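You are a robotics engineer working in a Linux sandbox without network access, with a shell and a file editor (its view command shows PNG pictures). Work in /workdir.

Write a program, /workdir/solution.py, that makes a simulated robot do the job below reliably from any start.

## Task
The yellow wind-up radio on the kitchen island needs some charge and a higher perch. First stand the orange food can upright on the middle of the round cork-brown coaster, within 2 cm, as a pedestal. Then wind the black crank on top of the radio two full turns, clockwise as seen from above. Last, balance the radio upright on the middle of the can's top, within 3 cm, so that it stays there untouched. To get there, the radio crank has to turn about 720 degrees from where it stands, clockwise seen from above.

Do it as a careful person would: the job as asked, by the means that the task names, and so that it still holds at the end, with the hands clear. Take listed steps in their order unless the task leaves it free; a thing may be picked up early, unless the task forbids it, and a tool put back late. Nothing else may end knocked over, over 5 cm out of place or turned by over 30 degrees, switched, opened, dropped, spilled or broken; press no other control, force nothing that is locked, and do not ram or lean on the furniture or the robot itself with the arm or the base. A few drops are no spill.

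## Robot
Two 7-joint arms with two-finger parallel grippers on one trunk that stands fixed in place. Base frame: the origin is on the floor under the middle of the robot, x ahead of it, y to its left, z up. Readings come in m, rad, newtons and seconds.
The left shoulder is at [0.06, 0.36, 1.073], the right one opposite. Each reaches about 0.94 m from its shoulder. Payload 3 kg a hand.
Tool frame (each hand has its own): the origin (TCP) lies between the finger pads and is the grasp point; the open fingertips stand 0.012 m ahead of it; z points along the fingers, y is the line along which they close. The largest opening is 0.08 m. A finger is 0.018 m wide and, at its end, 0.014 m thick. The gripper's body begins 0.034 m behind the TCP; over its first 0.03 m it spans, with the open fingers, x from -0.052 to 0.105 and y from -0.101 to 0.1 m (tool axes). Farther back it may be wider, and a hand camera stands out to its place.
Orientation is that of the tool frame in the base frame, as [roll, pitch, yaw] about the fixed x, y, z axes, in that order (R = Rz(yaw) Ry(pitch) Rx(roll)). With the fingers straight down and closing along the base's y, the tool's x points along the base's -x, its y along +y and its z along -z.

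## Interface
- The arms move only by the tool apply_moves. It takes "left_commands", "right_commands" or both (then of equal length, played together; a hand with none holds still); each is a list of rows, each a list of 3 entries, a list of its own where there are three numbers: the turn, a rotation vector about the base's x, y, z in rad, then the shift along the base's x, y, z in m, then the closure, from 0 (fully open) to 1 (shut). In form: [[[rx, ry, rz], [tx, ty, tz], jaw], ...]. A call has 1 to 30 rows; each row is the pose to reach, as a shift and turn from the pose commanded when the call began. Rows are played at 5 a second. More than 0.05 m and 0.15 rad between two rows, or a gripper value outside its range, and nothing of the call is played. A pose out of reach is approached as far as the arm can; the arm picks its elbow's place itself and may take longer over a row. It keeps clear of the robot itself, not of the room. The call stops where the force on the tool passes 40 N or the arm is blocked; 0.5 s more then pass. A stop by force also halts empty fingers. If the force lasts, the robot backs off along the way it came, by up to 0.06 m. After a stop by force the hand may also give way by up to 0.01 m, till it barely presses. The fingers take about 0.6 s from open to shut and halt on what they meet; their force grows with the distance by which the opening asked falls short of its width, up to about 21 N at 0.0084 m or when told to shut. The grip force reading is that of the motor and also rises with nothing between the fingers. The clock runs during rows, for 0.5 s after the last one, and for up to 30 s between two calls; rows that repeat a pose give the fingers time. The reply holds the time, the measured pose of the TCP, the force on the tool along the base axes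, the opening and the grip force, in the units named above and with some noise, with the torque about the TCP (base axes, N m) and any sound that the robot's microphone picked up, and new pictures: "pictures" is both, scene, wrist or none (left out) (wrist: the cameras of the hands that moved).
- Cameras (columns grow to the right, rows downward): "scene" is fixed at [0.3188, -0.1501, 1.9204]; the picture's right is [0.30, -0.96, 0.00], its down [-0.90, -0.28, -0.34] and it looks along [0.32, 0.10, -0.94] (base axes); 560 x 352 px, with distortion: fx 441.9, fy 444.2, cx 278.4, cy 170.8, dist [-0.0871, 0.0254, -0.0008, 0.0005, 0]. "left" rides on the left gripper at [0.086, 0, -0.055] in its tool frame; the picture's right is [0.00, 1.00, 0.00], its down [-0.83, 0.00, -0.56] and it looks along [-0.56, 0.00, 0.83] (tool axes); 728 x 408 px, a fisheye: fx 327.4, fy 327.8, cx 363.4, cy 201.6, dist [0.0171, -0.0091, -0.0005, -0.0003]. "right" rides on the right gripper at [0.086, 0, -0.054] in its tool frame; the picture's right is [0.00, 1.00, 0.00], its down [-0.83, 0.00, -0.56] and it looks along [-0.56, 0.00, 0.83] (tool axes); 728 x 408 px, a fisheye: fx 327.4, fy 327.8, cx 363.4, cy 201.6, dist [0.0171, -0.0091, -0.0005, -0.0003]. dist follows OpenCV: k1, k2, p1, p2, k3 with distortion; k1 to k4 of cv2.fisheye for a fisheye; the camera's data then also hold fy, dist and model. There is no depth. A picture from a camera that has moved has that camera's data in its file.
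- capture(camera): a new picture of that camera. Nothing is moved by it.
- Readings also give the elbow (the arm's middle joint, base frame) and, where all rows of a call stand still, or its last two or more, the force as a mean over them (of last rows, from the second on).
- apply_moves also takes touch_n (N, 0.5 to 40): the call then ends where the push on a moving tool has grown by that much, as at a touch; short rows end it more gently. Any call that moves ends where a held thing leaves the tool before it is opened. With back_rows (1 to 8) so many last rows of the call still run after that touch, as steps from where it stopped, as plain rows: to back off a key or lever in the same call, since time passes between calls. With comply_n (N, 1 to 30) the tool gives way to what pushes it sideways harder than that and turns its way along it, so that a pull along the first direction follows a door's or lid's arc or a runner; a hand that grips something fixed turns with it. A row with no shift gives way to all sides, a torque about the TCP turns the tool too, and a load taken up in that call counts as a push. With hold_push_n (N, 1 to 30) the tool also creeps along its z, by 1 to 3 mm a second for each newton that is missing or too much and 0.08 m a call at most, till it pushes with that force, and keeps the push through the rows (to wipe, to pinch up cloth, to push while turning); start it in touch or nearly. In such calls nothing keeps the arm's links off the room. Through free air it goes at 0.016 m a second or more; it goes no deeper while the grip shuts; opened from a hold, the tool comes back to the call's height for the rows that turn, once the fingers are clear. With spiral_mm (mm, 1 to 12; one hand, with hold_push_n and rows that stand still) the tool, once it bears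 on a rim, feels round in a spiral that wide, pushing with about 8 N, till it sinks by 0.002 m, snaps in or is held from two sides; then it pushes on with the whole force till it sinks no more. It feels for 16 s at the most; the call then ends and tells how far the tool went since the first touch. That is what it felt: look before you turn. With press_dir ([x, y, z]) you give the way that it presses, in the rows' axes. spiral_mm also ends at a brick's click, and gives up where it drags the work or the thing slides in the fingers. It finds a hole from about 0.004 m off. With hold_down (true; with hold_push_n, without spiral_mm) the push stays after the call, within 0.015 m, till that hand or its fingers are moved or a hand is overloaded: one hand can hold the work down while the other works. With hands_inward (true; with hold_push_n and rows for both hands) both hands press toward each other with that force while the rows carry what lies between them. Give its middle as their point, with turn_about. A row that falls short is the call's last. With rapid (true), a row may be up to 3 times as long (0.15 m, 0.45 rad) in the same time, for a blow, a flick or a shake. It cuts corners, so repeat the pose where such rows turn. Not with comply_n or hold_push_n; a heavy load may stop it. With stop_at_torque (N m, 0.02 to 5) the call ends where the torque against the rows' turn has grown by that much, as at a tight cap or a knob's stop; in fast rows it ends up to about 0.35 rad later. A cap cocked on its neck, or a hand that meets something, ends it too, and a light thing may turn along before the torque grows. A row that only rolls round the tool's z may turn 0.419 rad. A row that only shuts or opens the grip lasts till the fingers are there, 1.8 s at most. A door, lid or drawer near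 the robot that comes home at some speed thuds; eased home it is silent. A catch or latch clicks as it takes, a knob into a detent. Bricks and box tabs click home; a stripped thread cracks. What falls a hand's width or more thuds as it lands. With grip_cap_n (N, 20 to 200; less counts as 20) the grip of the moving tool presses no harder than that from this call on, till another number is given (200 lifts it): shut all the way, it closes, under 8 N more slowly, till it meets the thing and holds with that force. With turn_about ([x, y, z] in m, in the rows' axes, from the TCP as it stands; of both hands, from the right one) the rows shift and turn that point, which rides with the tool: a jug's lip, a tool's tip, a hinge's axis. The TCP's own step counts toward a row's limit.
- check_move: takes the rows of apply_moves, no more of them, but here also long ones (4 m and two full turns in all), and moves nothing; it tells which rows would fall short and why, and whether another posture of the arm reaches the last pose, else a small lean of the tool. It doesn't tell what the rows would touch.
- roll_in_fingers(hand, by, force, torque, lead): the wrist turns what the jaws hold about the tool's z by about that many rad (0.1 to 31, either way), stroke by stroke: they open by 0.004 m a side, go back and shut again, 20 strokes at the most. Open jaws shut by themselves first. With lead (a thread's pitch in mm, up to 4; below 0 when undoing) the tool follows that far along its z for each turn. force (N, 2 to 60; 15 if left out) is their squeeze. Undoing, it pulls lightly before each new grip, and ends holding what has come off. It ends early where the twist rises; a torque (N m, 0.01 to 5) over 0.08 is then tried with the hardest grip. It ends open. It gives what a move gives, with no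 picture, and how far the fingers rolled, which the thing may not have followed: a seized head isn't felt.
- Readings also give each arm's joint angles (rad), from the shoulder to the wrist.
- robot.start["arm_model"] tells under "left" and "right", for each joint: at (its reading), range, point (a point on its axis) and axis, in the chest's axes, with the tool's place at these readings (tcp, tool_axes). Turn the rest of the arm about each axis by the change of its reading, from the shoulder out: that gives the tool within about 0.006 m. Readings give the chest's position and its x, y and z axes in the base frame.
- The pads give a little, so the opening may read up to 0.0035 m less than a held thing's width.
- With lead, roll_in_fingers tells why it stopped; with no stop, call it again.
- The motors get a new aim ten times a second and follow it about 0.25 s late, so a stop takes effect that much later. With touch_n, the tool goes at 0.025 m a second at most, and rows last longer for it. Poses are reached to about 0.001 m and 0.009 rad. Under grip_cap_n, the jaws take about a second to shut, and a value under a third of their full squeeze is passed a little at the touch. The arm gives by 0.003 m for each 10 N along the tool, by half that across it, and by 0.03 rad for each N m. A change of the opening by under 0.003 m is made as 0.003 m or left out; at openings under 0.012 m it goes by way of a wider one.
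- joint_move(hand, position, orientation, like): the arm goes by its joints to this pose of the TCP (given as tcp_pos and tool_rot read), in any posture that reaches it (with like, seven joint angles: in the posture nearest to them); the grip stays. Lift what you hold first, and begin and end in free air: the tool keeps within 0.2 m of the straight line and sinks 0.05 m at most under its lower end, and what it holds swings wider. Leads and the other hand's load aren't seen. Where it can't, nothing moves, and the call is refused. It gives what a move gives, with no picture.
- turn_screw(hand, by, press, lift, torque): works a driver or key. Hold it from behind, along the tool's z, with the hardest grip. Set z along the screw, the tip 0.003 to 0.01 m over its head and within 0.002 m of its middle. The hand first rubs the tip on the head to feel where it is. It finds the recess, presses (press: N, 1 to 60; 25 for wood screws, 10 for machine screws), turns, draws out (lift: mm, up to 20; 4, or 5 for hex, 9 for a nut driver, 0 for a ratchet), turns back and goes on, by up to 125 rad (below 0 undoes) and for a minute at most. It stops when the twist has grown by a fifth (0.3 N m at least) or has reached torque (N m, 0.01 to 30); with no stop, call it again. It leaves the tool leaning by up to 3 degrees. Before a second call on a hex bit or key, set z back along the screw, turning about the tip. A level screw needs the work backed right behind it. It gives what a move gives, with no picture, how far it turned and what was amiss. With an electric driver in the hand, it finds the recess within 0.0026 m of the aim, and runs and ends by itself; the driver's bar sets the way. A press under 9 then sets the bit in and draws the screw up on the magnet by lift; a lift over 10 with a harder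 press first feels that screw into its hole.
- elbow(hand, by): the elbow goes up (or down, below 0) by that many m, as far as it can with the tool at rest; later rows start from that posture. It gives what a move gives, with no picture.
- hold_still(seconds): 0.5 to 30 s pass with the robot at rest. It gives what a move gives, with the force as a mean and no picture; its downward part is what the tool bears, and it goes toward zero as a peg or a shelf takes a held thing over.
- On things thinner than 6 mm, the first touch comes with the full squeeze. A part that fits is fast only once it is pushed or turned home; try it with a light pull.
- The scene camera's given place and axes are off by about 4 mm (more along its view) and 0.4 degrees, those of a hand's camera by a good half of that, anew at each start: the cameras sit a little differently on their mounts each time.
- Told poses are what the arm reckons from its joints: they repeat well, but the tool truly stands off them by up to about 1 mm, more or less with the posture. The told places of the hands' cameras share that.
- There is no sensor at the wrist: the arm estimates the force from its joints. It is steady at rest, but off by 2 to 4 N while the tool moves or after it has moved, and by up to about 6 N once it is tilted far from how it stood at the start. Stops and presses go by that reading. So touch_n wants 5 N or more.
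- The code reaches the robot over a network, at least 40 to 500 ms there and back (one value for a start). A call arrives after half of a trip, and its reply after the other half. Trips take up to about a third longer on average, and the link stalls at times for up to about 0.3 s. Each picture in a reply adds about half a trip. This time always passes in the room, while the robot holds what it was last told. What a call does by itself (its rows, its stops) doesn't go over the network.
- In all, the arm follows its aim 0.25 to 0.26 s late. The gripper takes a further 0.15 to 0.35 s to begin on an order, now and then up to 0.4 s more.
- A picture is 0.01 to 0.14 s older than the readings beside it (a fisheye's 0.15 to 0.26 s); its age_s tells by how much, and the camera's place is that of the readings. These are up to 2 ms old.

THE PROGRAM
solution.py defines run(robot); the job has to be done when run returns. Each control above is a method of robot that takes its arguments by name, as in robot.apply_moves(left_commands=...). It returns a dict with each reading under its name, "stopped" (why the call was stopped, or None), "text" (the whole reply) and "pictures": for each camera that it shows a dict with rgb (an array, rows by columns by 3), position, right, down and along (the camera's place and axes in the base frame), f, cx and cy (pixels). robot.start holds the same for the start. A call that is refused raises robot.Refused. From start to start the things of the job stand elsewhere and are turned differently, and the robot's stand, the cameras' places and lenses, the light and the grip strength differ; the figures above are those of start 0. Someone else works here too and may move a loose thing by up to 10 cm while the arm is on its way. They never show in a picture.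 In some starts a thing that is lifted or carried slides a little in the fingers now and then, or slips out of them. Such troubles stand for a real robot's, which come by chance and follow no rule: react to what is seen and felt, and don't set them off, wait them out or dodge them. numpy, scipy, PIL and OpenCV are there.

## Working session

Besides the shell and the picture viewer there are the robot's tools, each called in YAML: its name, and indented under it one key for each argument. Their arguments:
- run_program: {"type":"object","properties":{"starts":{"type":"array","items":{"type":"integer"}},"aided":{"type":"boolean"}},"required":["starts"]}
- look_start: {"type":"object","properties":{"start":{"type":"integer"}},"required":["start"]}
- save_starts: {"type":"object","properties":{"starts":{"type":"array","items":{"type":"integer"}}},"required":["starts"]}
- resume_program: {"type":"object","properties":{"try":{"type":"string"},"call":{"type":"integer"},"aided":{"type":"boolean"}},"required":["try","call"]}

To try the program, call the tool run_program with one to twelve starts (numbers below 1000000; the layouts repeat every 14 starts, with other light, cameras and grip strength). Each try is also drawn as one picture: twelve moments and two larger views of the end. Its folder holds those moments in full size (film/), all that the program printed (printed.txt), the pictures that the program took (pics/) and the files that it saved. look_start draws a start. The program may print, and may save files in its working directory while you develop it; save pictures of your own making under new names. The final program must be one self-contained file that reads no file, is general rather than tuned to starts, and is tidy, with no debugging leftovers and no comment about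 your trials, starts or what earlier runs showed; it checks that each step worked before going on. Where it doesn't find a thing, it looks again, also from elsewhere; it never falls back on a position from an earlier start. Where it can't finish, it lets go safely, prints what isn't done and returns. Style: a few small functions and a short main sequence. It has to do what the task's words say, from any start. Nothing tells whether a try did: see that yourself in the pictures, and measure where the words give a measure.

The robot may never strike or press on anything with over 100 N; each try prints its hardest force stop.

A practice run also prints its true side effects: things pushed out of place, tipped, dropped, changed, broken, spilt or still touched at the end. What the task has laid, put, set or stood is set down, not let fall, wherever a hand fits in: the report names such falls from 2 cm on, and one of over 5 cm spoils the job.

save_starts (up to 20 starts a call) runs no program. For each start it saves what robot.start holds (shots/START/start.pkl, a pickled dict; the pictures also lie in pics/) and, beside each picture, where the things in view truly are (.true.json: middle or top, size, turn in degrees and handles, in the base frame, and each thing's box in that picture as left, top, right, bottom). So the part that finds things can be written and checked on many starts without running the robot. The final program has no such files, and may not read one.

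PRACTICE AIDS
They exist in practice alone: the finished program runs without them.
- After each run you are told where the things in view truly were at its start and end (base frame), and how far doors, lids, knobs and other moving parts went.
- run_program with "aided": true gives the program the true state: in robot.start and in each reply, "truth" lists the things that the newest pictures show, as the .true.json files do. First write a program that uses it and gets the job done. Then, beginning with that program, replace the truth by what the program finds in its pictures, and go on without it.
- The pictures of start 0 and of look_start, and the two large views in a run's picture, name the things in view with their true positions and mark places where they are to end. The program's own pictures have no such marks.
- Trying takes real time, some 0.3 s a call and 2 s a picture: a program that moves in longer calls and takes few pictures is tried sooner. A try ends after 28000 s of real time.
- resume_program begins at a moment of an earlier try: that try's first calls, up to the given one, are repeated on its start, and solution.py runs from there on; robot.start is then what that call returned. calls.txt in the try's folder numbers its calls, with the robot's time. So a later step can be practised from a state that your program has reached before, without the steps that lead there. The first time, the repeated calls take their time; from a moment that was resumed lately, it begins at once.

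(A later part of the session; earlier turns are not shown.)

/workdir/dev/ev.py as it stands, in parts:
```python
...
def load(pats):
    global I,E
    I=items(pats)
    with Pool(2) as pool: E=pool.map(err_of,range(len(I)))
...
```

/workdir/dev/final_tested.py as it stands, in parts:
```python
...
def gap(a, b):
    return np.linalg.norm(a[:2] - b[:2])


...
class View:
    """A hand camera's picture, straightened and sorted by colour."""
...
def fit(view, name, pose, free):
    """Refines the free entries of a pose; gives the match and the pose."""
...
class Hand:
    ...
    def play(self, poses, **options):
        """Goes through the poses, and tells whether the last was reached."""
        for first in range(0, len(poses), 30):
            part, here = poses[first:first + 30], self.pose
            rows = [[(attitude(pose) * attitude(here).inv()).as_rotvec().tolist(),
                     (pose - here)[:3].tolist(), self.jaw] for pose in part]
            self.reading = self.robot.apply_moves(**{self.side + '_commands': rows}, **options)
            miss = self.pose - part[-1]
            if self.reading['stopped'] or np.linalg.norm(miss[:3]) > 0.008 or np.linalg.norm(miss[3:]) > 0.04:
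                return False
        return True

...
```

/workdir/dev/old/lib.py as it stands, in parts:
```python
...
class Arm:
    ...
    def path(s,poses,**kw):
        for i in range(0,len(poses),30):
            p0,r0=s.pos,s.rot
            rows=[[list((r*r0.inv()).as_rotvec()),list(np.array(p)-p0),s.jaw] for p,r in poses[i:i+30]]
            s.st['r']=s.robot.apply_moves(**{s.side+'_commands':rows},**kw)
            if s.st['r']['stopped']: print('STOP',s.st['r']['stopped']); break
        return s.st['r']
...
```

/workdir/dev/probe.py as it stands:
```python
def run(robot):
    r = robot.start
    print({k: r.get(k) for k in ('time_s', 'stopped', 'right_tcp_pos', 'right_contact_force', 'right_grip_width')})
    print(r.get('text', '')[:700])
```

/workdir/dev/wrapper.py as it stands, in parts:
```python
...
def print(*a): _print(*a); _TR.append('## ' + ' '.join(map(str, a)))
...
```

run_program:
  starts: [41230,52341,63452,74563,85674,96785]
  aided: false

```text
start 41230: the program ran to its end; ended at 222 s after 95 calls; force stops 0; side effects: none; picture: runs/036_start41230/film.png
truly, at the start (base frame, m): peaches can middle [0.592, -0.059, 0.965], turned 148.0 degrees; coaster middle [0.726, 0.085, 0.913], turned -170.0 degrees; radio crank middle [0.77, -0.227, 1.021], turned to -0.0 degrees (shut 0.0, open 360.0); crank weather radio middle [0.77, -0.193, 0.958], turned -90.0 degrees; radio band dial middle [0.726, -0.235, 0.94], turned to 0.0 degrees (shut 0.0, open 120.0); radio switch middle [0.726, -0.187, 0.943], turned to -0.0 degrees (shut 0.0, open 30.0)
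truly, at the end (base frame, m): peaches can middle [0.727, 0.083, 0.971], turned 163.0 degrees; coaster middle [0.726, 0.085, 0.913], turned -170.0 degrees; radio crank middle [0.723, 0.052, 1.137], turned to 727.5 degrees (shut 0.0, open 360.0); crank weather radio middle [0.727, 0.086, 1.074], turned -90.0 degrees
truly, parts that move: radio crank turns from 0 (shut) to 360 (open) degrees: -0 at the start, -0.7 to 727.5 on the way, 727.5 at the end; radio band dial turns from 0 (shut) to 120 (open) degrees: 0 at the start, 0 to 0 on the way, 0 at the end; radio switch turns from 0 (shut) to 30 (open) degrees: -0 at the start, -0 to -0 on the way, -0 at the end; island right drawer slides from 0 (shut) to 390 (open) mm: 0 at the start, 0 to 0 on the way, 0 at the end; island middle top drawer slides from 0 (shut) to 390 (open) mm: 0 at the start, 0 to 0 on the way, 0 at the end
Done: the wound radio stands on the can on the coaster

start 52341: the program ran to its end; ended at 253 s after 111 calls; force stops 0; side effects: coaster was pushed out of place; picture: runs/036_start52341/film.png
truly, at the start (base frame, m): peaches can middle [0.706, -0.041, 0.965], turned -1.0 degrees; coaster middle [0.61, 0.099, 0.913], turned -81.0 degrees; radio crank middle [0.881, -0.153, 1.021], turned to -0.0 degrees (shut 0.0, open 360.0); crank weather radio middle [0.881, -0.119, 0.958], turned -90.0 degrees
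truly, at the end (base frame, m): peaches can middle [0.603, 0.162, 0.971], turned 9.0 degrees; coaster middle [0.602, 0.161, 0.913], turned -73.0 degrees; radio crank middle [0.602, 0.131, 1.137], turned to 722.7 degrees (shut 0.0, open 360.0); crank weather radio middle [0.603, 0.164, 1.074], turned -90.0 degrees; radio switch middle [0.56, 0.17, 1.059], turned to -0.0 degrees (shut 0.0, open 30.0); radio band dial middle [0.559, 0.122, 1.056], turned to 0.0 degrees (shut 0.0, open 120.0)
truly, parts that move: radio crank turns from 0 (shut) to 360 (open) degrees: -0 at the start, -0.2 to 722.7 on the way, 722.7 at the end; radio switch turns from 0 (shut) to 30 (open) degrees: -0 at the start, -0 to -0 on the way, -0 at the end; radio band dial turns from 0 (shut) to 120 (open) degrees: 0 at the start, 0 to 0 on the way, 0 at the end; island right drawer slides from 0 (shut) to 390 (open) mm: 0 at the start, 0 to 0 on the way, 0 at the end; kitchen scale tare button slides from 0 (shut) to 2 (open) mm: -0 at the start, -0 to -0 on the way, -0 at the end
Done: the wound radio stands on the can on the coaster

start 63452: the program ran to its end; ended at 217 s after 92 calls; force stops 0; side effects: none; picture: runs/036_start63452/film.png
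truly, at the start (base frame, m): peaches can middle [0.686, 0.024, 0.965], turned 92.0 degrees; coaster middle [0.753, 0.252, 0.913], turned 74.0 degrees; radio crank middle [0.805, -0.158, 1.021], turned to -0.0 degrees (shut 0.0, open 360.0); crank weather radio middle [0.805, -0.124, 0.958], turned -90.0 degrees; radio band dial middle [0.761, -0.166, 0.94], turned to 0.0 degrees (shut 0.0, open 120.0); radio switch middle [0.761, -0.118, 0.943], turned to -0.0 degrees (shut 0.0, open 30.0); white paper bag middle [0.94, 0.29, 0.999]; cereal bowl middle [0.88, 0.1, 0.941], turned 180.0 degrees
truly, at the end (base frame, m): peaches can middle [0.756, 0.252, 0.971], turned 112.0 degrees; coaster middle [0.753, 0.252, 0.913], turned 74.0 degrees; radio crank middle [0.755, 0.219, 1.137], turned to 723.9 degrees (shut 0.0, open 360.0); crank weather radio middle [0.757, 0.252, 1.074], turned -90.0 degrees; radio switch middle [0.713, 0.259, 1.058], turned to -0.0 degrees (shut 0.0, open 30.0); radio band dial middle [0.712, 0.211, 1.056], turned to 0.0 degrees (shut 0.0, open 120.0)
truly, parts that move: radio crank turns from 0 (shut) to 360 (open) degrees: -0 at the start, -0.3 to 723.9 on the way, 723.9 at the end; radio band dial turns from 0 (shut) to 120 (open) degrees: 0 at the start, 0 to 0 on the way, 0 at the end; radio switch turns from 0 (shut) to 30 (open) degrees: -0 at the start, -0 to -0 on the way, -0 at the end; island right drawer slides from 0 (shut) to 390 (open) mm: 0 at the start, 0 to 0 on the way, 0 at the end; island middle top drawer slides from 0 (shut) to 390 (open) mm: 0 at the start, 0 to 0 on the way, 0 at the end; kitchen scale tare button slides from 0 (shut) to 2 (open) mm: -0 at the start, -0 to -0 on the way, -0 at the end;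 coin bank lid turns from 0 (shut) to 90 (open) degrees: -0 at the start, -0 to -0 on the way, -0 at the end
Done: the wound radio stands on the can on the coaster

start 74563: the program ran to its end; ended at 231 s after 89 calls; force stops 0; side effects: none; picture: runs/036_start74563/film.png
truly, at the start (base frame, m): peaches can middle [0.618, -0.063, 0.965], turned 18.0 degrees; coaster middle [0.546, 0.105, 0.913], turned -82.0 degrees; radio crank middle [0.886, -0.205, 1.021], turned to -0.0 degrees (shut 0.0, open 360.0); crank weather radio middle [0.886, -0.171, 0.958], turned -90.0 degrees
truly, at the end (base frame, m): peaches can middle [0.548, 0.107, 0.971], turned 34.0 degrees; coaster middle [0.546, 0.105, 0.913], turned -82.0 degrees; radio crank middle [0.545, 0.076, 1.137], turned to 725.6 degrees (shut 0.0, open 360.0); crank weather radio middle [0.549, 0.109, 1.074], turned -90.0 degrees; radio switch middle [0.505, 0.115, 1.059], turned to -0.0 degrees (shut 0.0, open 30.0); radio band dial middle [0.504, 0.067, 1.056], turned to 0.0 degrees (shut 0.0, open 120.0)
truly, parts that move: radio crank turns from 0 (shut) to 360 (open) degrees: -0 at the start, -0 to 725.9 on the way, 725.6 at the end; radio switch turns from 0 (shut) to 30 (open) degrees: -0 at the start, -0 to -0 on the way, -0 at the end; radio band dial turns from 0 (shut) to 120 (open) degrees: 0 at the start, 0 to 0 on the way, 0 at the end; island right drawer slides from 0 (shut) to 390 (open) mm: 0 at the start, 0 to 0 on the way, 0 at the end; coin bank lid turns from 0 (shut) to 90 (open) degrees: -0 at the start, -0 to -0 on the way, -0 at the end
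Done: the wound radio stands on the can on the coaster

start 85674: the program ran to its end; ended at 220 s after 93 calls; force stops 0; side effects: none; picture: runs/036_start85674/film.png
truly, at the start (base frame, m): peaches can middle [0.617, 0.14, 0.965], turned 117.0 degrees; coaster middle [0.708, 0.346, 0.913], turned 16.0 degrees; radio crank middle [0.804, -0.163, 1.021], turned to -0.0 degrees (shut 0.0, open 360.0); crank weather radio middle [0.804, -0.129, 0.958], turned -90.0 degrees; radio band dial middle [0.76, -0.171, 0.94], turned to 0.0 degrees (shut 0.0, open 120.0); radio switch middle [0.76, -0.123, 0.943], turned to -0.0 degrees (shut 0.0, open 30.0); white paper bag middle [0.94, 0.29, 0.999]; cereal bowl middle [0.88, 0.1, 0.941], turned 180.0 degrees
truly, at the end (base frame, m): peaches can middle [0.711, 0.346, 0.971], turned 137.0 degrees; coaster middle [0.708, 0.346, 0.913], turned 16.0 degrees; radio crank middle [0.709, 0.313, 1.137], turned to 725.5 degrees (shut 0.0, open 360.0); crank weather radio middle [0.712, 0.347, 1.074], turned -90.0 degrees; radio switch middle [0.669, 0.353, 1.059], turned to -0.0 degrees (shut 0.0, open 30.0); radio band dial middle [0.668, 0.305, 1.056], turned to 0.0 degrees (shut 0.0, open 120.0)
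truly, parts that move: radio crank turns from 0 (shut) to 360 (open) degrees: -0 at the start, -0.6 to 725.5 on the way, 725.5 at the end; radio band dial turns from 0 (shut) to 120 (open) degrees: 0 at the start, 0 to 0 on the way, 0 at the end; radio switch turns from 0 (shut) to 30 (open) degrees: -0 at the start, -0 to -0 on the way, -0 at the end; island right drawer slides from 0 (shut) to 390 (open) mm: 0 at the start, 0 to 0 on the way, 0 at the end; island middle top drawer slides from 0 (shut) to 390 (open) mm: 0 at the start, 0 to 0 on the way, 0 at the end; kitchen scale tare button slides from 0 (shut) to 2 (open) mm: -0 at the start, -0 to -0 on the way, -0 at the end
Done: the wound radio stands on the can on the coaster

start 96785: the program ran to its end; ended at 253 s after 92 calls; force stops 0; side effects: none; picture: runs/036_start96785/film.png
truly, at the start (base frame, m): peaches can middle [0.655, -0.134, 0.965], turned 54.0 degrees; coaster middle [0.758, 0.254, 0.913], turned 156.0 degrees; radio crank middle [0.767, -0.255, 1.021], turned to -0.0 degrees (shut 0.0, open 360.0); crank weather radio middle [0.767, -0.221, 0.958], turned -90.0 degrees; radio band dial middle [0.723, -0.263, 0.94], turned to 0.0 degrees (shut 0.0, open 120.0); radio switch middle [0.723, -0.215, 0.943], turned to -0.0 degrees (shut 0.0, open 30.0)
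truly, at the end (base frame, m): peaches can middle [0.759, 0.253, 0.971], turned 85.0 degrees; coaster middle [0.758, 0.254, 0.913], turned 156.0 degrees; radio crank middle [0.757, 0.22, 1.137], turned to 726.2 degrees (shut 0.0, open 360.0); crank weather radio middle [0.76, 0.254, 1.074], turned -89.0 degrees; radio switch middle [0.716, 0.26, 1.058], turned to -0.0 degrees (shut 0.0, open 30.0); radio band dial middle [0.716, 0.212, 1.056], turned to 0.0 degrees (shut 0.0, open 120.0)
truly, parts that move: radio crank turns from 0 (shut) to 360 (open) degrees: -0 at the start, -0.1 to 726.2 on the way, 726.2 at the end; radio band dial turns from 0 (shut) to 120 (open) degrees: 0 at the start, 0 to 0 on the way, 0 at the end; radio switch turns from 0 (shut) to 30 (open) degrees: -0 at the start, -0 to -0 on the way, -0 at the end; island right drawer slides from 0 (shut) to 390 (open) mm: 0 at the start, 0 to 0 on the way, 0 at the end; island middle top drawer slides from 0 (shut) to 390 (open) mm: 0 at the start, 0 to 0 on the way, 0 at the end; kitchen scale tare button slides from 0 (shut) to 2 (open) mm: -0 at the start, -0 to -0 on the way, -0 at the end
Done: the wound radio stands on the can on the coaster
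```

```bash
cd /workdir && cmp solution.py dev/final_tested.py && echo same; sed -n 1,60p runs/036_start52341/calls.txt | tr '\n' ';' | sed 's/ apply_moves//g'; echo; python - <<'E'
import cv2,json,numpy as np,glob,os
d='runs/036_start52341/pics/'
fs=[f for f in sorted(glob.glob(d+'*.png')) if not os.path.basename(f).startswith('000')][:15]
ims=[]
for f in fs:
    im=cv2.resize(cv2.imread(f),None,fx=.65,fy=.65,interpolation=cv2.INTER_AREA)
    j=json.load(open(f[:-3]+'json'))
    cv2.putText(im,os.path.basename(f)[:5]+' '+str(np.round(j['position'],3)),(5,18),0,.55,(0,255,0),2); ims.append(im)
cv2.imwrite('dev/v.png',np.vstack([np.hstack(ims[j:j+3]) for j in range(0,15,3)]))
E
```

```text
same
1 3.0 s;2 6.0 s;3 6.8 s;4 11.1 s;5 11.9 s;6 13.5 s;7 17.5 s;8 18.4 s;9 20.0 s;10 21.6 s;11 22.4 s;12 24.4 s;13 25.2 s;14 29.2 s;15 30.0 s;16 31.6 s;17 32.4 s;18 33.9 s;19 36.1 s;20 37.9 s;21 39.2 s;22 40.0 s;23 43.9 s;24 46.7 s;25 47.5 s;26 49.0 s;27 53.0 s;28 53.9 s;29 55.6 s;30 56.6 s;31 57.5 s;32 58.4 s;33 59.9 s;34 60.7 s;35 63.7 s;36 64.9 s;37 66.3 s;38 68.2 s;39 69.4 s;40 70.2 s;41 73.6 s;42 77.8 s;43 78.6 s;44 80.1 s;45 83.9 s;46 84.8 s;47 86.5 s;48 90.5 s;49 92.9 s;50 95.3 s;51 97.1 s;52 103.8 s;53 105.6 s;54 106.4 s;55 107.9 s;56 111.7 s;57 112.5 s;58 114.3 s;59 121.0 s;60 124.4 s;
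```

View /workdir/dev/v.png

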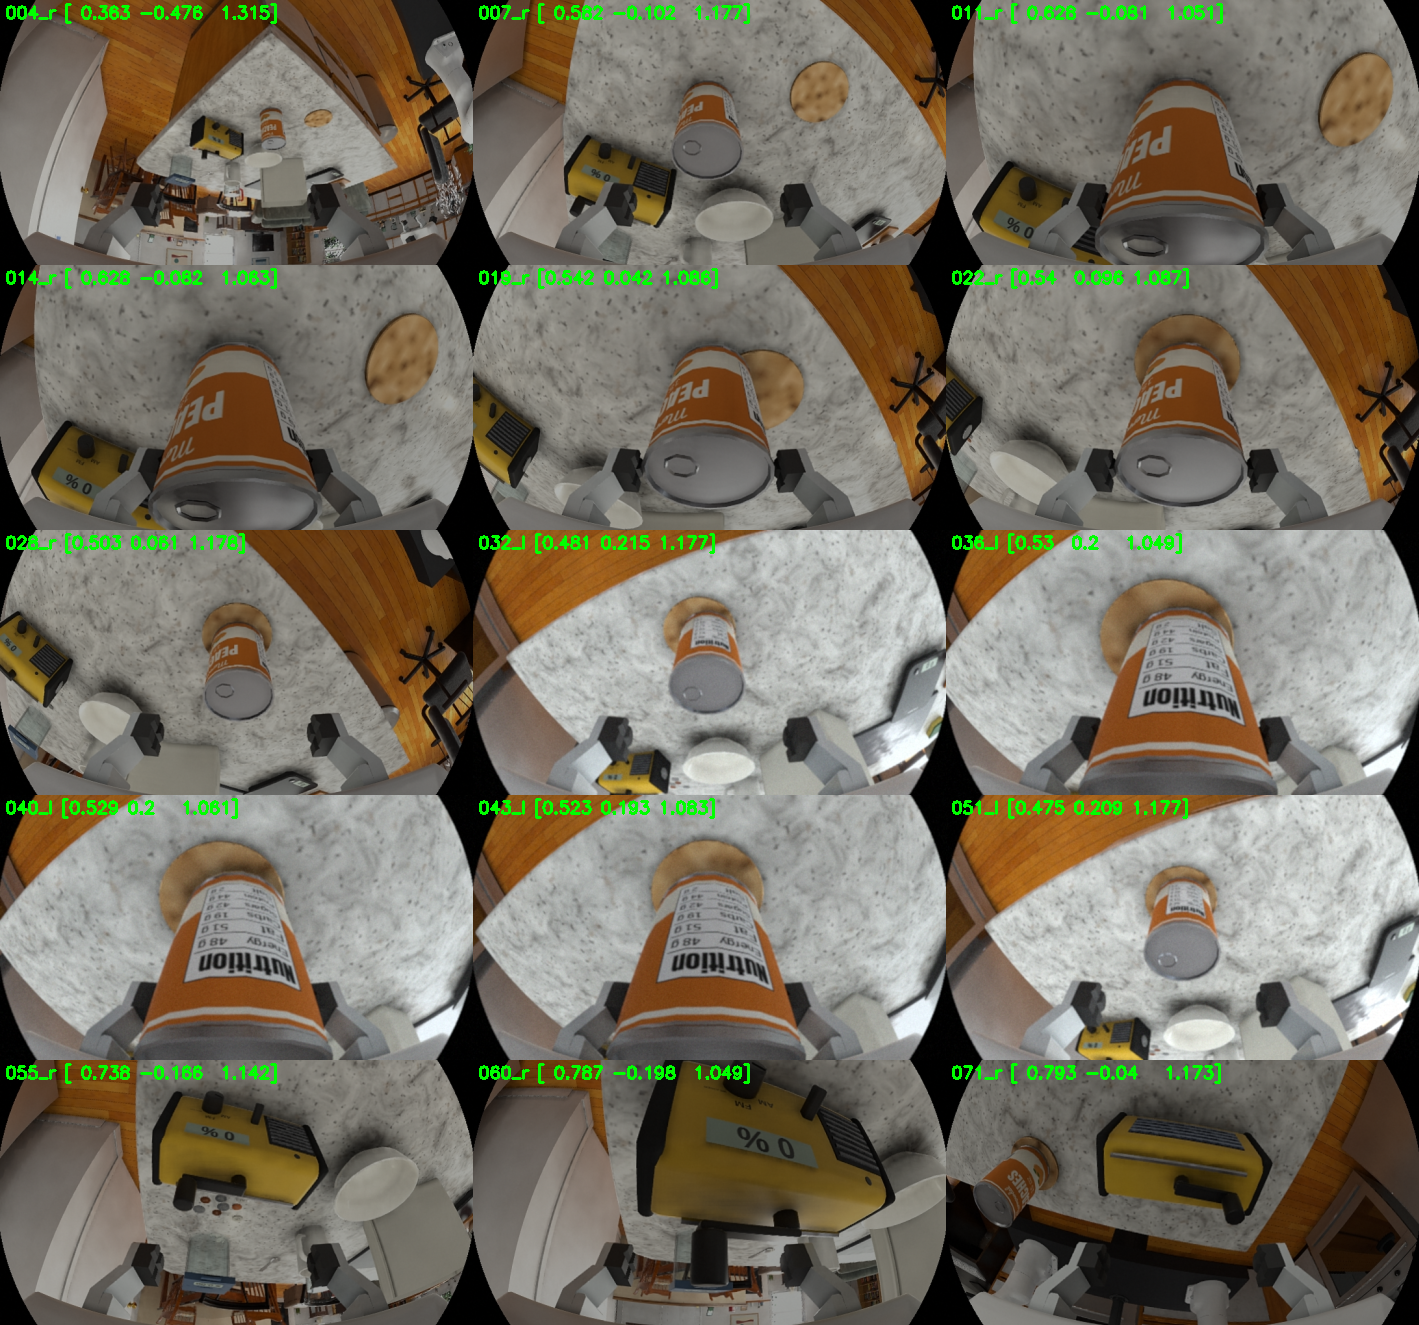

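View /workdir/runs/036_start52341/film.png

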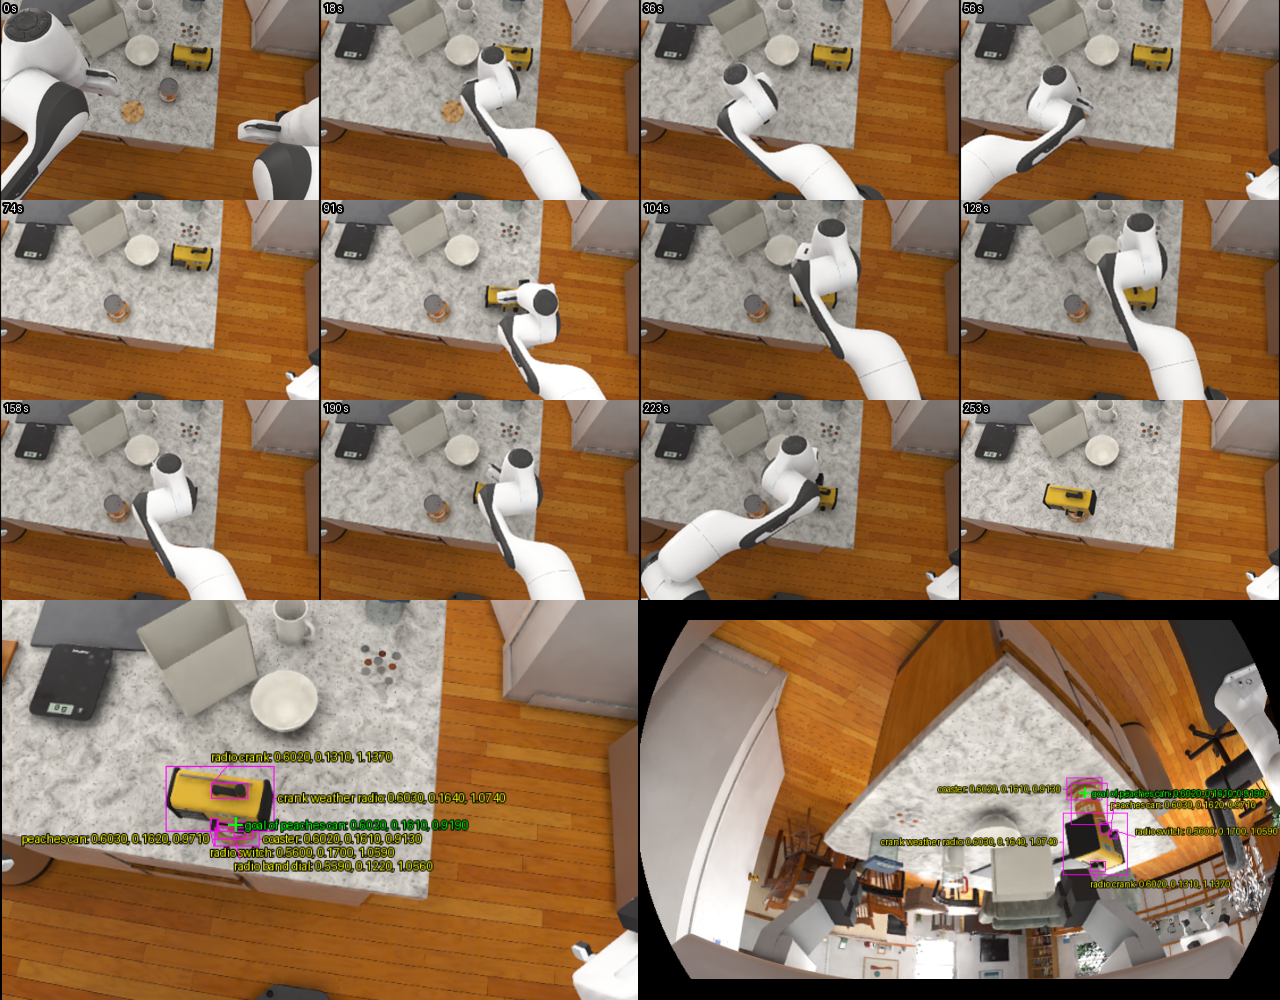

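```bash
cd /workdir && cat dev/slides.py dev/slip_can.py dev/drop_can.py dev/tr.py; ls runs | sed 's/_start.*//' | uniq -c | tr '\n' ' '; echo; grep -h -A1 'lift/look' runs/0{2,3}*/trace.txt 2>/dev/null | grep 'fit can' | awk '{print $3, $(NF-3)}' | sort -k2 -n | awk '{printf "%s/%s ", $1,$2}'; cp dev/probe.py solution.py
```

```text
import glob,re,sys
import numpy as np
for f in sorted(glob.glob('runs/*/trace.txt')):
    if int(f.split('/')[1][:3])<int(sys.argv[1]): continue
    out=[]; cur=None
    for ln in open(f):
        m=re.match(r'(\d+) ([\d.]+) ([lr]) (\S*) \[([^\]]*)\] F\[([^\]]*)\] w([\d.]+)(.*)',ln)
        if not m: continue
        n,t,s,tag,p,F,w,rest=m.groups(); p=np.array(p.split(),float); w=float(w); t=float(t)
        if tag.endswith('grip') and w>0.06: cur=dict(s=s,what='can' if 'stand' in tag else 'radio',z=p[2],t=t,w=w,last=p,end='')
        elif cur:
            if 'release' in tag:
                dz=(cur['last'][2]-cur['z'])*1e3
                out.append(f"{cur['what']}:{cur['s']} w{cur['w']:.4f} dz{dz:.0f} T{t-cur['t']:.0f}{cur['end']}"); cur=None
            else:
                cur['last']=p
                if 'left the tool' in rest: cur['end']=' LOST'
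    print(f.split('/')[1],' | '.join(out))


# ======== harness: loosens the grip for a moment while the can is carried; then puts the can elsewhere ========
class _Loose:
    def __init__(s, r): s.r, s.start, s.Refused, s.armed, s.rng = r, r.start, r.Refused, None, np.random.default_rng()
    def apply_moves(s, **kw):
        rows = kw.get('left_commands') or kw.get('right_commands')
        f = _sys._getframe(1); names = []; rise = 0
        while f:
            names.append(f.f_code.co_name)
            if f.f_code.co_name == 'carry': rise = f.f_locals['rise']
            f = f.f_back
        if s.armed and 'carry_can' in names and 'carry' in names and len(rows) >= 4 and (rise > 0 or s.armed == 'early'):
            k = s.rng.integers(0, max(1, int(len(rows) * 0.7))); s.armed = None
            for r in rows[k:k + 2]: r[2] = 0.02
            print(f'   loosened at row {k} of {len(rows)} rise {rise:.3f}')
        return s.r.apply_moves(**kw)
def _run(robot):
    robot = _Loose(robot); rng = robot.rng
    job = Job(robot)
    for hand in job.hands: hand.park()
    job.find(*KINDS)
    home = job.things['can'].copy()
    for k in range(5):
        robot.armed = 'early' if k == 0 else 'ramp'
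        for n in range(1, 7):
            try: stand_can(job)
            except (Setback, robot.Refused) as e:
                print('  again:', e); job.mishaps += 1; job.active.let_go()
            except Hopeless as e:
                print('hopeless', e); return
            if next_step(job) is not stand_can: break
        print(f'round {k}: {n} steps', *[_show(v)[:20] for k, v in _T.items() if k != 'radio'])
        robot.armed = None
        if k == 4 or next_step(job) is stand_can: return
        can, hand = job.things['can'], job.active
        tilt = hand.tilt_for(PERCH + 0.04, can, home)
        try:
            job.take(hand, 'can', tool_pose(can, can[Z] + CAN_HEIGHT - 0.027 + 0.024 * np.sin(tilt) ** 2, hand.bearing(can), tilt), CAN_WIDTH)
            job.lift(hand, 'can', can[Z] + 0.008)
            job.carry(hand, 'can', home + np.r_[rng.uniform(-.02, .02, 2), 0, 0, 0, 0])
            hand.set_down(hand.resting[Z] - 0.003); hand.release()
        except Setback as e:
            print('harness setback', e); job.active.let_go()


# ======== harness: drops the can near the coaster, and lets the program recover ========
def _run(robot):
    rng = np.random.default_rng()
    job = Job(robot)
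    for hand in job.hands: hand.park()
    job.find(*KINDS)
    for k in range(6):
        n = 0
        for n in range(1, 9):
            try: stand_can(job)
            except (Setback, robot.Refused) as e:
                print('  again:', e); job.mishaps += 1; job.active.let_go()
            except Hopeless as e:
                print('hopeless', e); return
            if next_step(job) is not stand_can: break
        print(f'round {k}: {n} steps', {k: _show(v) for k, v in _T.items() if k != 'radio'})
        if k == 5 or next_step(job) is stand_can: return
        can, hand = job.things['can'], job.active
        tilt = hand.tilt_for(PERCH + 0.04, can)
        try:
            job.take(hand, 'can', tool_pose(can, can[Z] + CAN_HEIGHT - 0.013, hand.bearing(can), tilt), CAN_WIDTH)
            job.lift(hand, 'can', can[Z] + HOVER + 0.003)
            d = rng.uniform(0.048, 0.085); a = rng.choice([-1, 1]) * rng.uniform(1.2, 3.1 if can[X] > 0.62 else 1.6)
            job.carry(hand, 'can', job.things['coaster'][:2] + d * unit(a), hand.pose[HEADING])
            hand.release(); hand.look()
            print(f'dropped d={d:.3f} a={np.degrees(a):.0f}', _show(_T['can']) if 'can' in _T else None)
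        except Setback as e:
            print('harness setback', e); job.active.let_go()
"""tr.py RUNGLOB : condensed traces"""
import sys,glob,re
for d in sorted(glob.glob('/workdir/runs/'+sys.argv[1])):
    try: L=open(d+'/trace.txt').read().split('\n')
    except FileNotFoundError: continue
    print('=====',d[14:]); best={}; last=None
    def flush():
        global best,last
        if last is not None:
            out=' '.join(f'{k[:2]} {m:.2f}{e}' for k,(m,e) in best.items()); print(last,out)
        best={}; last=None
    for l in L:
        m=re.match(r'\s+fit (\w+) ([\d.]+) (\[.*?\])(?: err(\[.*\]))?',l)
        if m:
            e=m[4] or m[3]
            if m[4]:
                v=[float(x) for x in m[4][1:-1].split()]; e='[%.0f %.0f'%tuple(v[:2])+(' z%.0f'%v[2] if abs(v[2])>3.5 else '')+(' %.0f %.0f %.0f'%tuple(v[3:]) if m[1]=='radio' else '')+']'
            if float(m[2])>best.get(m[1],(-1,))[0]: best[m[1]]=(float(m[2]),e)
            continue
        flush(); p=l.split()
        if ' pic' in l:
            tag=p[3].replace('/find/look','').replace('/look','').replace('stand_can','SC').replace('draw_radio_near','DR').replace('wind_crank','WC').replace('perch_radio','PR').replace('/take_knob','')
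            ra=re.search(r'ra(\[.*?\])',l); ca=re.search(r'ca(\[.*?\])',l)
            t=(ra[1] if ra and tag[:2]!='SC' else ca[1] if ca else '')
            last=f"{p[0]}{p[2]} p{re.search(r'pic(\d+)',l)[1]} {tag} {t}"
        elif l.startswith('##') or '!!' in l or ('STOP' in l and 'set_down' not in l): print(l[:170])
    flush()
      1 002       1 003       1 004       1 005       1 006       1 007       6 010       1 011       1 012       2 013       2 014       6 015       7 016      10 017      12 019       7 020       2 021       1 022       1 023       1 024       3 025       4 026       4 027       3 028       7 029       1 030       5 031       7 032       7 033       1 034       1 035       6 036 
0.79/-2.3 0.80/-2.2 0.90/-1.9 0.78/-1.0 0.65/0.4 0.60/0.8 0.79/1.0 0.79/1.0 0.79/1.1 0.86/1.2 0.81/1.5 0.68/1.7 0.75/1.7 0.75/1.7 0.76/1.7 0.79/1.7 0.88/1.7 0.88/1.7 0.82/1.8 0.83/1.8 0.64/1.9 0.76/2.0 0.84/2.0 0.77/2.1 0.78/2.1 0.81/2.1 0.88/2.1 0.90/2.1 0.90/2.1 0.69/2.2 0.76/2.2 0.78/2.2 0.90/2.2 0.61/2.3 0.88/2.3 0.88/2.3 0.88/2.3 0.89/2.3 0.89/2.3 0.90/2.3 0.76/2.4 0.78/2.4 0.88/2.4 0.89/2.4 0.82/2.5 0.87/2.5 0.84/2.6 0.88/2.6 0.88/2.6 0.65/2.7 0.87/2.7 0.88/2.7 0.76/2.8 0.84/2.8 0.87/2.8 0.73/2.9 0.89/2.9 0.64/3.0 0.71/3.0 0.78/3.0 0.88/3.0 0.89/3.0 0.75/3.1 0.88/3.1 0.65/3.2 0.88/3.2 0.89/3.2 0.63/3.3 0.78/3.3 0.87/3.3 0.62/3.4 0.75/3.5 0.79/3.5 0.61/3.6 0.65/3.6 0.76/3.6 0.82/3.6 0.78/3.7 0.75/3.8 0.75/3.8 0.77/3.8 0.79/3.8 0.89/3.8 0.80/3.9 0.81/3.9 0.89/3.9 0.73/4.0 0.77/4.0 0.77/4.0 0.78/4.0 0.88/4.0 0.78/4.1 0.88/4.1 0.62/4.2 0.76/4.2 0.88/4.2 0.67/4.3 0.75/4.3 0.84/4.3 0.87/4.3 0.89/4.3 0.66/4.4 0.66/4.5 0.69/4.6 0.80/4.6 0.72/4.7 0.76/4.7 0.83/4.7 0.84/4.8 0.86/4.8 0.76/4.9 0.63/5.0 0.87/5.0 0.88/5.0 0.88/5.1 0.75/5.2 0.81/5.2 0.86/5.2 0.89/5.2 0.74/5.3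 0.87/5.3 0.80/5.4 0.87/5.4 0.88/5.4 0.82/5.5 0.87/5.5 0.88/5.5 0.88/5.5 0.79/5.7 0.87/5.7 0.72/5.8 0.83/5.8 0.85/6.1 0.83/6.4 0.61/6.8 0.53/8.2 0.59/8.5 0.54/10.1 0.62/10.8 0.61/11.0 0.58/11.2 0.72/12.3 0.52/12.8 
```

resume_program:
  try: "036_start52341"
  call: 12

```text
start 52341: the program ran to its end; ended at 24 s after 0 calls; force stops 0; side effects: peaches can is still touched; picture: runs/037_start52341/film.png
truly, at the start (base frame, m): peaches can middle [0.706, -0.041, 0.965], turned -1.0 degrees; coaster middle [0.61, 0.099, 0.913], turned -81.0 degrees; radio crank middle [0.881, -0.153, 1.021], turned to -0.0 degrees (shut 0.0, open 360.0); crank weather radio middle [0.881, -0.119, 0.958], turned -90.0 degrees
truly, at the end (base frame, m): peaches can middle [0.624, -0.033, 0.965], turned -3.0 degrees; coaster middle [0.61, 0.099, 0.913], turned -81.0 degrees; radio crank middle [0.881, -0.153, 1.021], turned to -0.0 degrees (shut 0.0, open 360.0); crank weather radio middle [0.881, -0.119, 0.958], turned -90.0 degrees; radio switch middle [0.837, -0.113, 0.943], turned to -0.0 degrees (shut 0.0, open 30.0); radio band dial middle [0.837, -0.161, 0.94], turned to 0.0 degrees (shut 0.0, open 120.0); cereal bowl middle [0.88, 0.1, 0.941], turned 180.0 degrees; nickel coin middle [0.998, -0.131, 0.911], turned -92.0 degrees; quarter coin middle [1.016, -0.073, 0.911], turned -179.0 degrees; nickel coin middle [1.026, -0.11, 0.911], turned 162.0 degrees; penny coin middle [1.043, -0.076, 0.911], turned 147.0 degrees
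truly, parts that move: radio crank turns from 0 (shut) to 360 (open) degrees: -0 at the start, -0 to -0 on the way, -0 at the end; radio switch turns from 0 (shut) to 30 (open) degrees: -0 at the start, -0 to -0 on the way, -0 at the end; radio band dial turns from 0 (shut) to 120 (open) degrees: 0 at the start, 0 to 0 on the way, 0 at the end
{'time_s': 24.4, 'stopped': None, 'right_tcp_pos': [0.609, -0.0421, 1.0108], 'right_contact_force': [2.3, 2.2, 2.8], 'right_grip_width': 0.0698}
time_s: 24.4
left_tcp_pos: [0.4399, 0.4096, 1.3]
left_tool_rot: [3.138, 0.402, 2.443]
left_contact_force: [2.3, 0.2, 1.6]
left_ft_torque: [0.43, 0.23, 0.03]
left_grip_width: 0.0799
left_grip_force: 0.0
left_joint angles: [0.269, -0.744, -0.354, 2.21, 0.024, 1.337, -0.735]
left_elbow: [-0.0839, 0.4292, 1.3581]
right_tcp_pos: [0.609, -0.0421, 1.0108]
right_tool_rot: [3.141, 0.004, -2.618]
right_contact_force: [2.3, 2.2, 2.8]
right_ft_torque: [-0.23, -0.3, -0.13]
right_grip_width: 0.0698
right_grip_force: 40.3
right_joint angles: [0.358, 0.316, 0.185, 1.812, -0.066, 1.016, 0.045]
right_elbow: [0.2192, -0.285, 1.348]
right joints allow a turn about the tool's z of: [2.094, -3.84]
chest position:
```

resume_program:
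  try: "036_start52341"
  call: 13

```text
start 52341: the program ran to its end; ended at 25 s after 0 calls; force stops 0; side effects: peaches can is still touched; picture: runs/038_start52341/film.png
truly, at the start (base frame, m): peaches can middle [0.706, -0.041, 0.965], turned -1.0 degrees; coaster middle [0.61, 0.099, 0.913], turned -81.0 degrees; radio crank middle [0.881, -0.153, 1.021], turned to -0.0 degrees (shut 0.0, open 360.0); crank weather radio middle [0.881, -0.119, 0.958], turned -90.0 degrees
truly, at the end (base frame, m): peaches can middle [0.61, -0.025, 0.978], turned 4.0 degrees; coaster middle [0.61, 0.099, 0.913], turned -81.0 degrees; radio crank middle [0.881, -0.153, 1.021], turned to -0.0 degrees (shut 0.0, open 360.0); crank weather radio middle [0.881, -0.119, 0.958], turned -90.0 degrees; radio switch middle [0.837, -0.113, 0.943], turned to -0.0 degrees (shut 0.0, open 30.0); radio band dial middle [0.837, -0.161, 0.94], turned to 0.0 degrees (shut 0.0, open 120.0); island right drawer middle [0.736, 0.012, 0.744], slid to 0.0 (shut 0.0, open 0.39); cereal bowl middle [0.88, 0.1, 0.941], turned 180.0 degrees; nickel coin middle [0.998, -0.131, 0.911], turned -92.0 degrees; quarter coin middle [1.016, -0.073, 0.911], turned -179.0 degrees; nickel coin middle [1.026, -0.11, 0.911], turned 162.0 degrees; penny coin middle [1.043, -0.076, 0.911], turned 147.0 degrees
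truly, parts that move: radio crank turns from 0 (shut) to 360 (open) degrees: -0 at the start, -0 to -0 on the way, -0 at the end; radio switch turns from 0 (shut) to 30 (open) degrees: -0 at the start, -0 to -0 on the way, -0 at the end; radio band dial turns from 0 (shut) to 120 (open) degrees: 0 at the start, 0 to 0 on the way, 0 at the end; island right drawer slides from 0 (shut) to 390 (open) mm: 0 at the start, 0 to 0 on the way, 0 at the end
{'time_s': 25.2, 'stopped': None, 'right_tcp_pos': [0.6091, -0.0261, 1.0095], 'right_contact_force': [0.5, -0.8, -4.4], 'right_grip_width': 0.0724}
time_s: 25.2
left_tcp_pos: [0.44, 0.4094, 1.3001]
left_tool_rot: [3.136, 0.402, 2.443]
left_contact_force: [2.5, -0.2, 0.5]
left_ft_torque: [0.35, 0.39, 0.07]
left_grip_width: 0.0799
left_grip_force: 0.0
left_joint angles: [0.269, -0.744, -0.354, 2.21, 0.024, 1.335, -0.735]
left_elbow: [-0.0839, 0.4292, 1.3581]
right_tcp_pos: [0.6091, -0.0261, 1.0095]
right_tool_rot: [3.138, 0.004, -2.599]
right_contact_force: [0.5, -0.8, -4.4]
right_ft_torque: [0.11, -0.13, -0.11]
right_grip_width: 0.0724
right_grip_force: 40.3
right_joint angles: [0.374, 0.344, 0.194, 1.775, -0.072, 1.028, 0.049]
right_elbow: [0.2242, -0.279, 1.343]
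right joints allow a turn about the tool's z of: [2.094, -3.84]
chest posi
```

resume_program:
  try: "036_start52341"
  call: 14

```text
start 52341: the program ran to its end; ended at 29 s after 0 calls; force stops 0; side effects: peaches can is still touched; picture: runs/039_start52341/film.png
truly, at the start (base frame, m): peaches can middle [0.706, -0.041, 0.965], turned -1.0 degrees; coaster middle [0.61, 0.099, 0.913], turned -81.0 degrees; radio crank middle [0.881, -0.153, 1.021], turned to -0.0 degrees (shut 0.0, open 360.0); crank weather radio middle [0.881, -0.119, 0.958], turned -90.0 degrees
truly, at the end (base frame, m): peaches can middle [0.609, 0.099, 0.999], turned 13.0 degrees; coaster middle [0.61, 0.099, 0.913], turned -81.0 degrees; radio crank middle [0.881, -0.153, 1.021], turned to -0.0 degrees (shut 0.0, open 360.0); crank weather radio middle [0.881, -0.119, 0.958], turned -90.0 degrees; cereal bowl middle [0.88, 0.1, 0.941], turned 180.0 degrees; radio switch middle [0.837, -0.113, 0.943], turned to -0.0 degrees (shut 0.0, open 30.0); island right drawer middle [0.736, 0.012, 0.744], slid to 0.0 (shut 0.0, open 0.39); radio band dial middle [0.837, -0.161, 0.94], turned to 0.0 degrees (shut 0.0, open 120.0); white paper bag middle [0.94, 0.29, 0.999]; island middle top drawer middle [0.736, 0.415, 0.744], slid to 0.0 (shut 0.0, open 0.39)
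truly, parts that move: radio crank turns from 0 (shut) to 360 (open) degrees: -0 at the start, -0 to -0 on the way, -0 at the end; radio switch turns from 0 (shut) to 30 (open) degrees: -0 at the start, -0 to -0 on the way, -0 at the end; radio band dial turns from 0 (shut) to 120 (open) degrees: 0 at the start, 0 to 0 on the way, 0 at the end; island right drawer slides from 0 (shut) to 390 (open) mm: 0 at the start, 0 to 0 on the way, 0 at the end; island middle top drawer slides from 0 (shut) to 390 (open) mm: 0 at the start, 0 to 0 on the way, 0 at the end
{'time_s': 29.0, 'stopped': None, 'right_tcp_pos': [0.6083, 0.0985, 1.0307], 'right_contact_force': [-0.1, -0.3, -4.8], 'right_grip_width': 0.0724}
time_s: 29.0
left_tcp_pos: [0.4399, 0.4096, 1.3]
left_tool_rot: [3.136, 0.402, 2.443]
left_contact_force: [1.8, -0.2, 0.2]
left_ft_torque: [0.23, 0.27, 0.32]
left_grip_width: 0.0799
left_grip_force: 0.0
left_joint angles: [0.267, -0.744, -0.354, 2.21, 0.024, 1.335, -0.735]
left_elbow: [-0.0839, 0.4292, 1.3581]
right_tcp_pos: [0.6083, 0.0985, 1.0307]
right_tool_rot: [3.138, 0.0, -2.445]
right_contact_force: [-0.1, -0.3, -4.8]
right_ft_torque: [-0.01, -0.02, -0.24]
right_grip_width: 0.0724
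right_grip_force: 40.3
right_joint angles: [0.513, 0.574, 0.244, 1.368, -0.136, 1.215, 0.072]
right_elbow: [0.2582, -0.225, 1.295]
right joints allow a turn about the tool's z of: [2.094, -4.014]
chest posit
```

```bash
cd /workdir && cp dev/final_tested.py solution.py
```

```text
(no output)
```

```bash
cd /workdir && cat > dev/holdtest.py <<'E'
import sys,glob,pickle,json,cv2,numpy as np
sys.path.insert(0,'dev'); from main import *
np.set_printoptions(precision=1,suppress=True,linewidth=200)
rows=[]
for f in sorted(glob.glob('runs/0[12]*/log.pkl')):
    if int(f.split('/')[1][:3])<15: continue
    L=pickle.load(open(f,'rb')); base=None; errs={'left':[],'right':[]}
    for i,(tag,r) in enumerate(L):
        side=[c for c in r['pictures'] if c!='scene'][0]
        T={t['name']:t for t in r.get('truth',[])}
        tcp=np.array(r[side+'_tcp_pos'])
        if 'stand_can' not in tag or 'peaches can' not in T: continue
        c=T['peaches can']; foot=np.array([*c['centre'][:2],c['foot_top_z'][0]])
        if tag.endswith('take/look'): base=(side,foot-tcp); continue
        if base and side==base[0] and ('lift' in tag or 'centre' in tag) and r[side+'_grip_width']<0.078:
            exp=np.r_[tcp+base[1]+[0,0,0.003],0,0,0]
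            v=View(r['pictures'][side]); m,p=fit(v,'can',exp,[Z])
            rows.append((1e3*(exp[Z]-0.003-foot[Z]),1e3*(exp[Z]-p[Z]),1e3*gap(exp,foot),m,f.split('/')[1],i))
a=np.array([r[:4] for r in rows]); ok=(a[:,0]<3)
print(len(a),'unslid: measured slide',np.percentile(a[ok,1],[0,5,50,95,100]),'match',np.round(np.percentile(a[ok,3],[0,5,50]),2).tolist())
for r in sorted(rows):
    if r[0]>=3 or abs(r[1])>6: print('true %.0f measured %.0f side %.0f match %.2f %s %d'%r)
for n,z in (('014',0.925),('019',0.947),('022',0.947)):
    d='runs/036_start52341/pics/'+n+'_right'; j=json.load(open(d+'.json')); j['rgb']=cv2.imread(d+'.png')[:,:,::-1]
    v=View(j); ax=np.array([j['right'],j['down'],j['along']]); xt=-0.83*ax[1]-0.56*ax[2]
    c=v.eye-0.086*xt; m,p=fit(v,'can',np.r_[c[:2],z,0,0,0],[Z]); print(n,round(m,2),'measured slide',round(1e3*(z-p[Z])))
E
python dev/holdtest.py
```

```text
156 unslid: measured slide [-21.  -15.2  -2.8   1.1   4.5] match [0.36, 0.55, 0.74]
true -1 measured -11 side 7 match 0.55 026_start303 51
true -1 measured -7 side 3 match 0.79 025_start304 9
true -1 measured -11 side 7 match 0.56 026_start303 38
true -1 measured -13 side 1 match 0.65 026_start303 50
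true -0 measured -21 side 2 match 0.68 026_start304 60
true -0 measured -16 side 12 match 0.52 026_start304 61
true -0 measured -16 side 1 match 0.67 026_start303 11
true -0 measured -10 side 11 match 0.36 026_start303 13
true -0 measured -6 side 1 match 0.85 016_start8 7
true -0 measured -14 side 3 match 0.64 026_start303 36
true -0 measured -17 side 1 match 0.82 025_start304 25
true -0 measured -11 side 7 match 0.56 026_start303 37
true -0 measured -10 side 7 match 0.54 026_start303 52
true -0 measured -17 side 1 match 0.83 025_start304 24
true 0 measured -9 side 12 match 0.36 026_start303 12
true 0 measured -17 side 2 match 0.62 026_start302 58
true 0 measured -20 side 1 match 0.58 026_start304 32
true 0 measured -17 side 8 match 0.42 026_start304 33
true 0 measured -7 side 1 match 0.75 019_start317 3
true 0 measured -6 side 1 match 0.76 019_start317 4
true 1 measured -15 side 9 match 0.62 026_start302 59
true 33 measured 28 side 3 match 0.69 017_start305 3
true 36 measured 40 side 2 match 0.77 016_start8 4
014 0.77 measured slide -1
019 0.62 measured slide 13
022 0.62 measured slide 11
```

```bash
cd /workdir && python dev/slides.py 10 | grep -v '^02[2-8]\|^03[01]' | cut -c1-200; grep -l 'LOST\|left the tool' runs/0{10,11,12,13,14,15,16,17,19,29}*/trace.txt
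```

```text
010_start0 
010_start1 
010_start11 
010_start2 
010_start3 
010_start5 
011_start2 
012_start2 
013_start0 
013_start3 
014_start0 can:l w0.0735 dz6 T14 | radio:l w0.0710 dz53 T3 LOST | radio:l w0.0710 dz122 T14
014_start3 can:l w0.0737 dz37 T7 LOST | can:l w0.0725 dz6 T16 | radio:l w0.0710 dz116 T17
015_start1 can:l w0.0721 dz6 T12 | radio:r w0.0707 dz115 T14
015_start2 can:r w0.0725 dz7 T12 | radio:r w0.0706 dz116 T15
015_start4 can:l w0.0736 dz6 T14 | radio:l w0.0710 dz0 T28 | radio:l w0.0707 dz-1 T27 | radio:l w0.0710 dz0 T29 | radio:l w0.0707 dz0 T27 | radio:l w0.0710 dz0 T27 | radio:l w0.0707 dz0 T28 | radio:l 
015_start5 
015_start6 can:l w0.0737 dz6 T14 | radio:l w0.0707 dz116 T16
015_start7 can:l w0.0736 dz6 T15 | radio:l w0.0708 dz117 T14
016_start10 can:l w0.0739 dz6 T13 | radio:l w0.0709 dz123 T15
016_start11 can:r w0.0738 dz6 T14 | radio:l w0.0707 dz115 T14
016_start12 can:l w0.0737 dz6 T14 | radio:r w0.0708 dz144 T9 LOST | radio:r w0.0708 dz120 T14
016_start13 can:r w0.0739 dz6 T14 | radio:r w0.0709 dz121 T16
016_start5 can:l w0.0734 dz6 T11 | radio:l w0.0709 dz120 T14
016_start8 can:l w0.0740 dz36 T6 | can:l w0.0722 dz6 T14 | radio:l w0.0707 dz115 T17
016_start9 can:l w0.0741 dz5 T13 | radio:r w0.0707 dz120 T13
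017_start300 can:l w0.0739 dz6 T13 | radio:l w0.0708 dz116 T17
017_start301 can:l w0.0737 dz6 T14 | radio:l w0.0708 dz115 T16
017_start302 can:l w0.0740 dz6 T17 | radio:l w0.0707 dz115 T22
017_start303 can:r w0.0723 dz6 T14 | radio:r w0.0709 dz115 T15
017_start304 can:l w0.0728 dz6 T15 | radio:l w0.0706 dz116 T18
017_start305 can:r w0.0740 dz33 T5 | can:r w0.0734 dz6 T12 | radio:l w0.0709 dz116 T15
017_start306 can:l w0.0738 dz6 T16 | radio:r w0.0708 dz116 T19
017_start307 can:r w0.0739 dz35 T6 LOST | can:l w0.0737 dz6 T15 | radio:r w0.0708 dz116 T19
017_start308 can:l w0.0735 dz6 T14 | radio:l w0.0707 dz116 T17
017_start309 can:l w0.0721 dz6 T14 | radio:r w0.0708 dz115 T19
019_start310 can:r w0.0726 dz5 T15 | radio:r w0.0707 dz116 T20
019_start311 can:l w0.0738 dz6 T17 | radio:l w0.0709 dz120 T19
019_start312 can:l w0.0737 dz6 T15 | radio:l w0.0708 dz115 T16
019_start313 can:l w0.0734 dz7 T12 | radio:l w0.0708 dz28 T6 LOST | radio:l w0.0708 dz28 T3 LOST | radio:l w0.0708 dz116 T16
019_start314 can:l w0.0738 dz6 T14 | radio:l w0.0709 dz29 T3 LOST | radio:l w0.0709 dz28 T5 LOST | radio:l w0.0709 dz78 T7 LOST | radio:l w0.0709 dz122 T15
019_start315 can:l w0.0737 dz6 T14 | radio:l w0.0707 dz116 T16
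019_start316 can:l w0.0739 dz6 T14 | radio:l w0.0708 dz28 T6 LOST | radio:l w0.0709 dz121 T18
019_start317 can:r w0.0724 dz6 T12 | radio:r w0.0707 dz116 T16
019_start318 can:l w0.0727 dz6 T14 | radio:l w0.0708 dz116 T17
019_start319 can:r w0.0739 dz6 T13 | radio:l w0.0708 dz116 T16
019_start320 can:l w0.0733 dz6 T12 | radio:r w0.0710 dz116 T17
019_start321 can:l w0.0740 dz6 T12 | radio:r w0.0710 dz116 T17
021_start1400 can:l w0.0734 dz6 T12 | radio:l w0.0708 dz27 T3 LOST | radio:l w0.0708 dz121 T15
021_start1404 can:l w0.0738 dz6 T17 | radio:l w0.0711 dz116 T19
029_start330 can:l w0.0739 dz6 T16 | radio:l w0.0710 dz116 T21
029_start331 can:l w0.0738 dz6 T16 | radio:r w0.0709 dz116 T20
029_start332 can:l w0.0737 dz6 T16 | radio:l w0.0708 dz116 T18
029_start333 can:r w0.0739 dz6 T16 | radio:l w0.0708 dz116 T17
029_start334 can:l w0.0738 dz6 T12 | radio:r w0.0710 dz116 T16
029_start335 can:r w0.0722 dz6 T13 | radio:r w0.0708 dz116 T17
029_start336 can:l w0.0723 dz6 T16 | radio:l w0.0709 dz116 T15
runs/014_start0/trace.txt
runs/014_start3/trace.txt
runs/016_start12/trace.txt
runs/017_start307/trace.txt
runs/019_start313/trace.txt
runs/019_start314/trace.txt
runs/019_start316/trace.txt
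```

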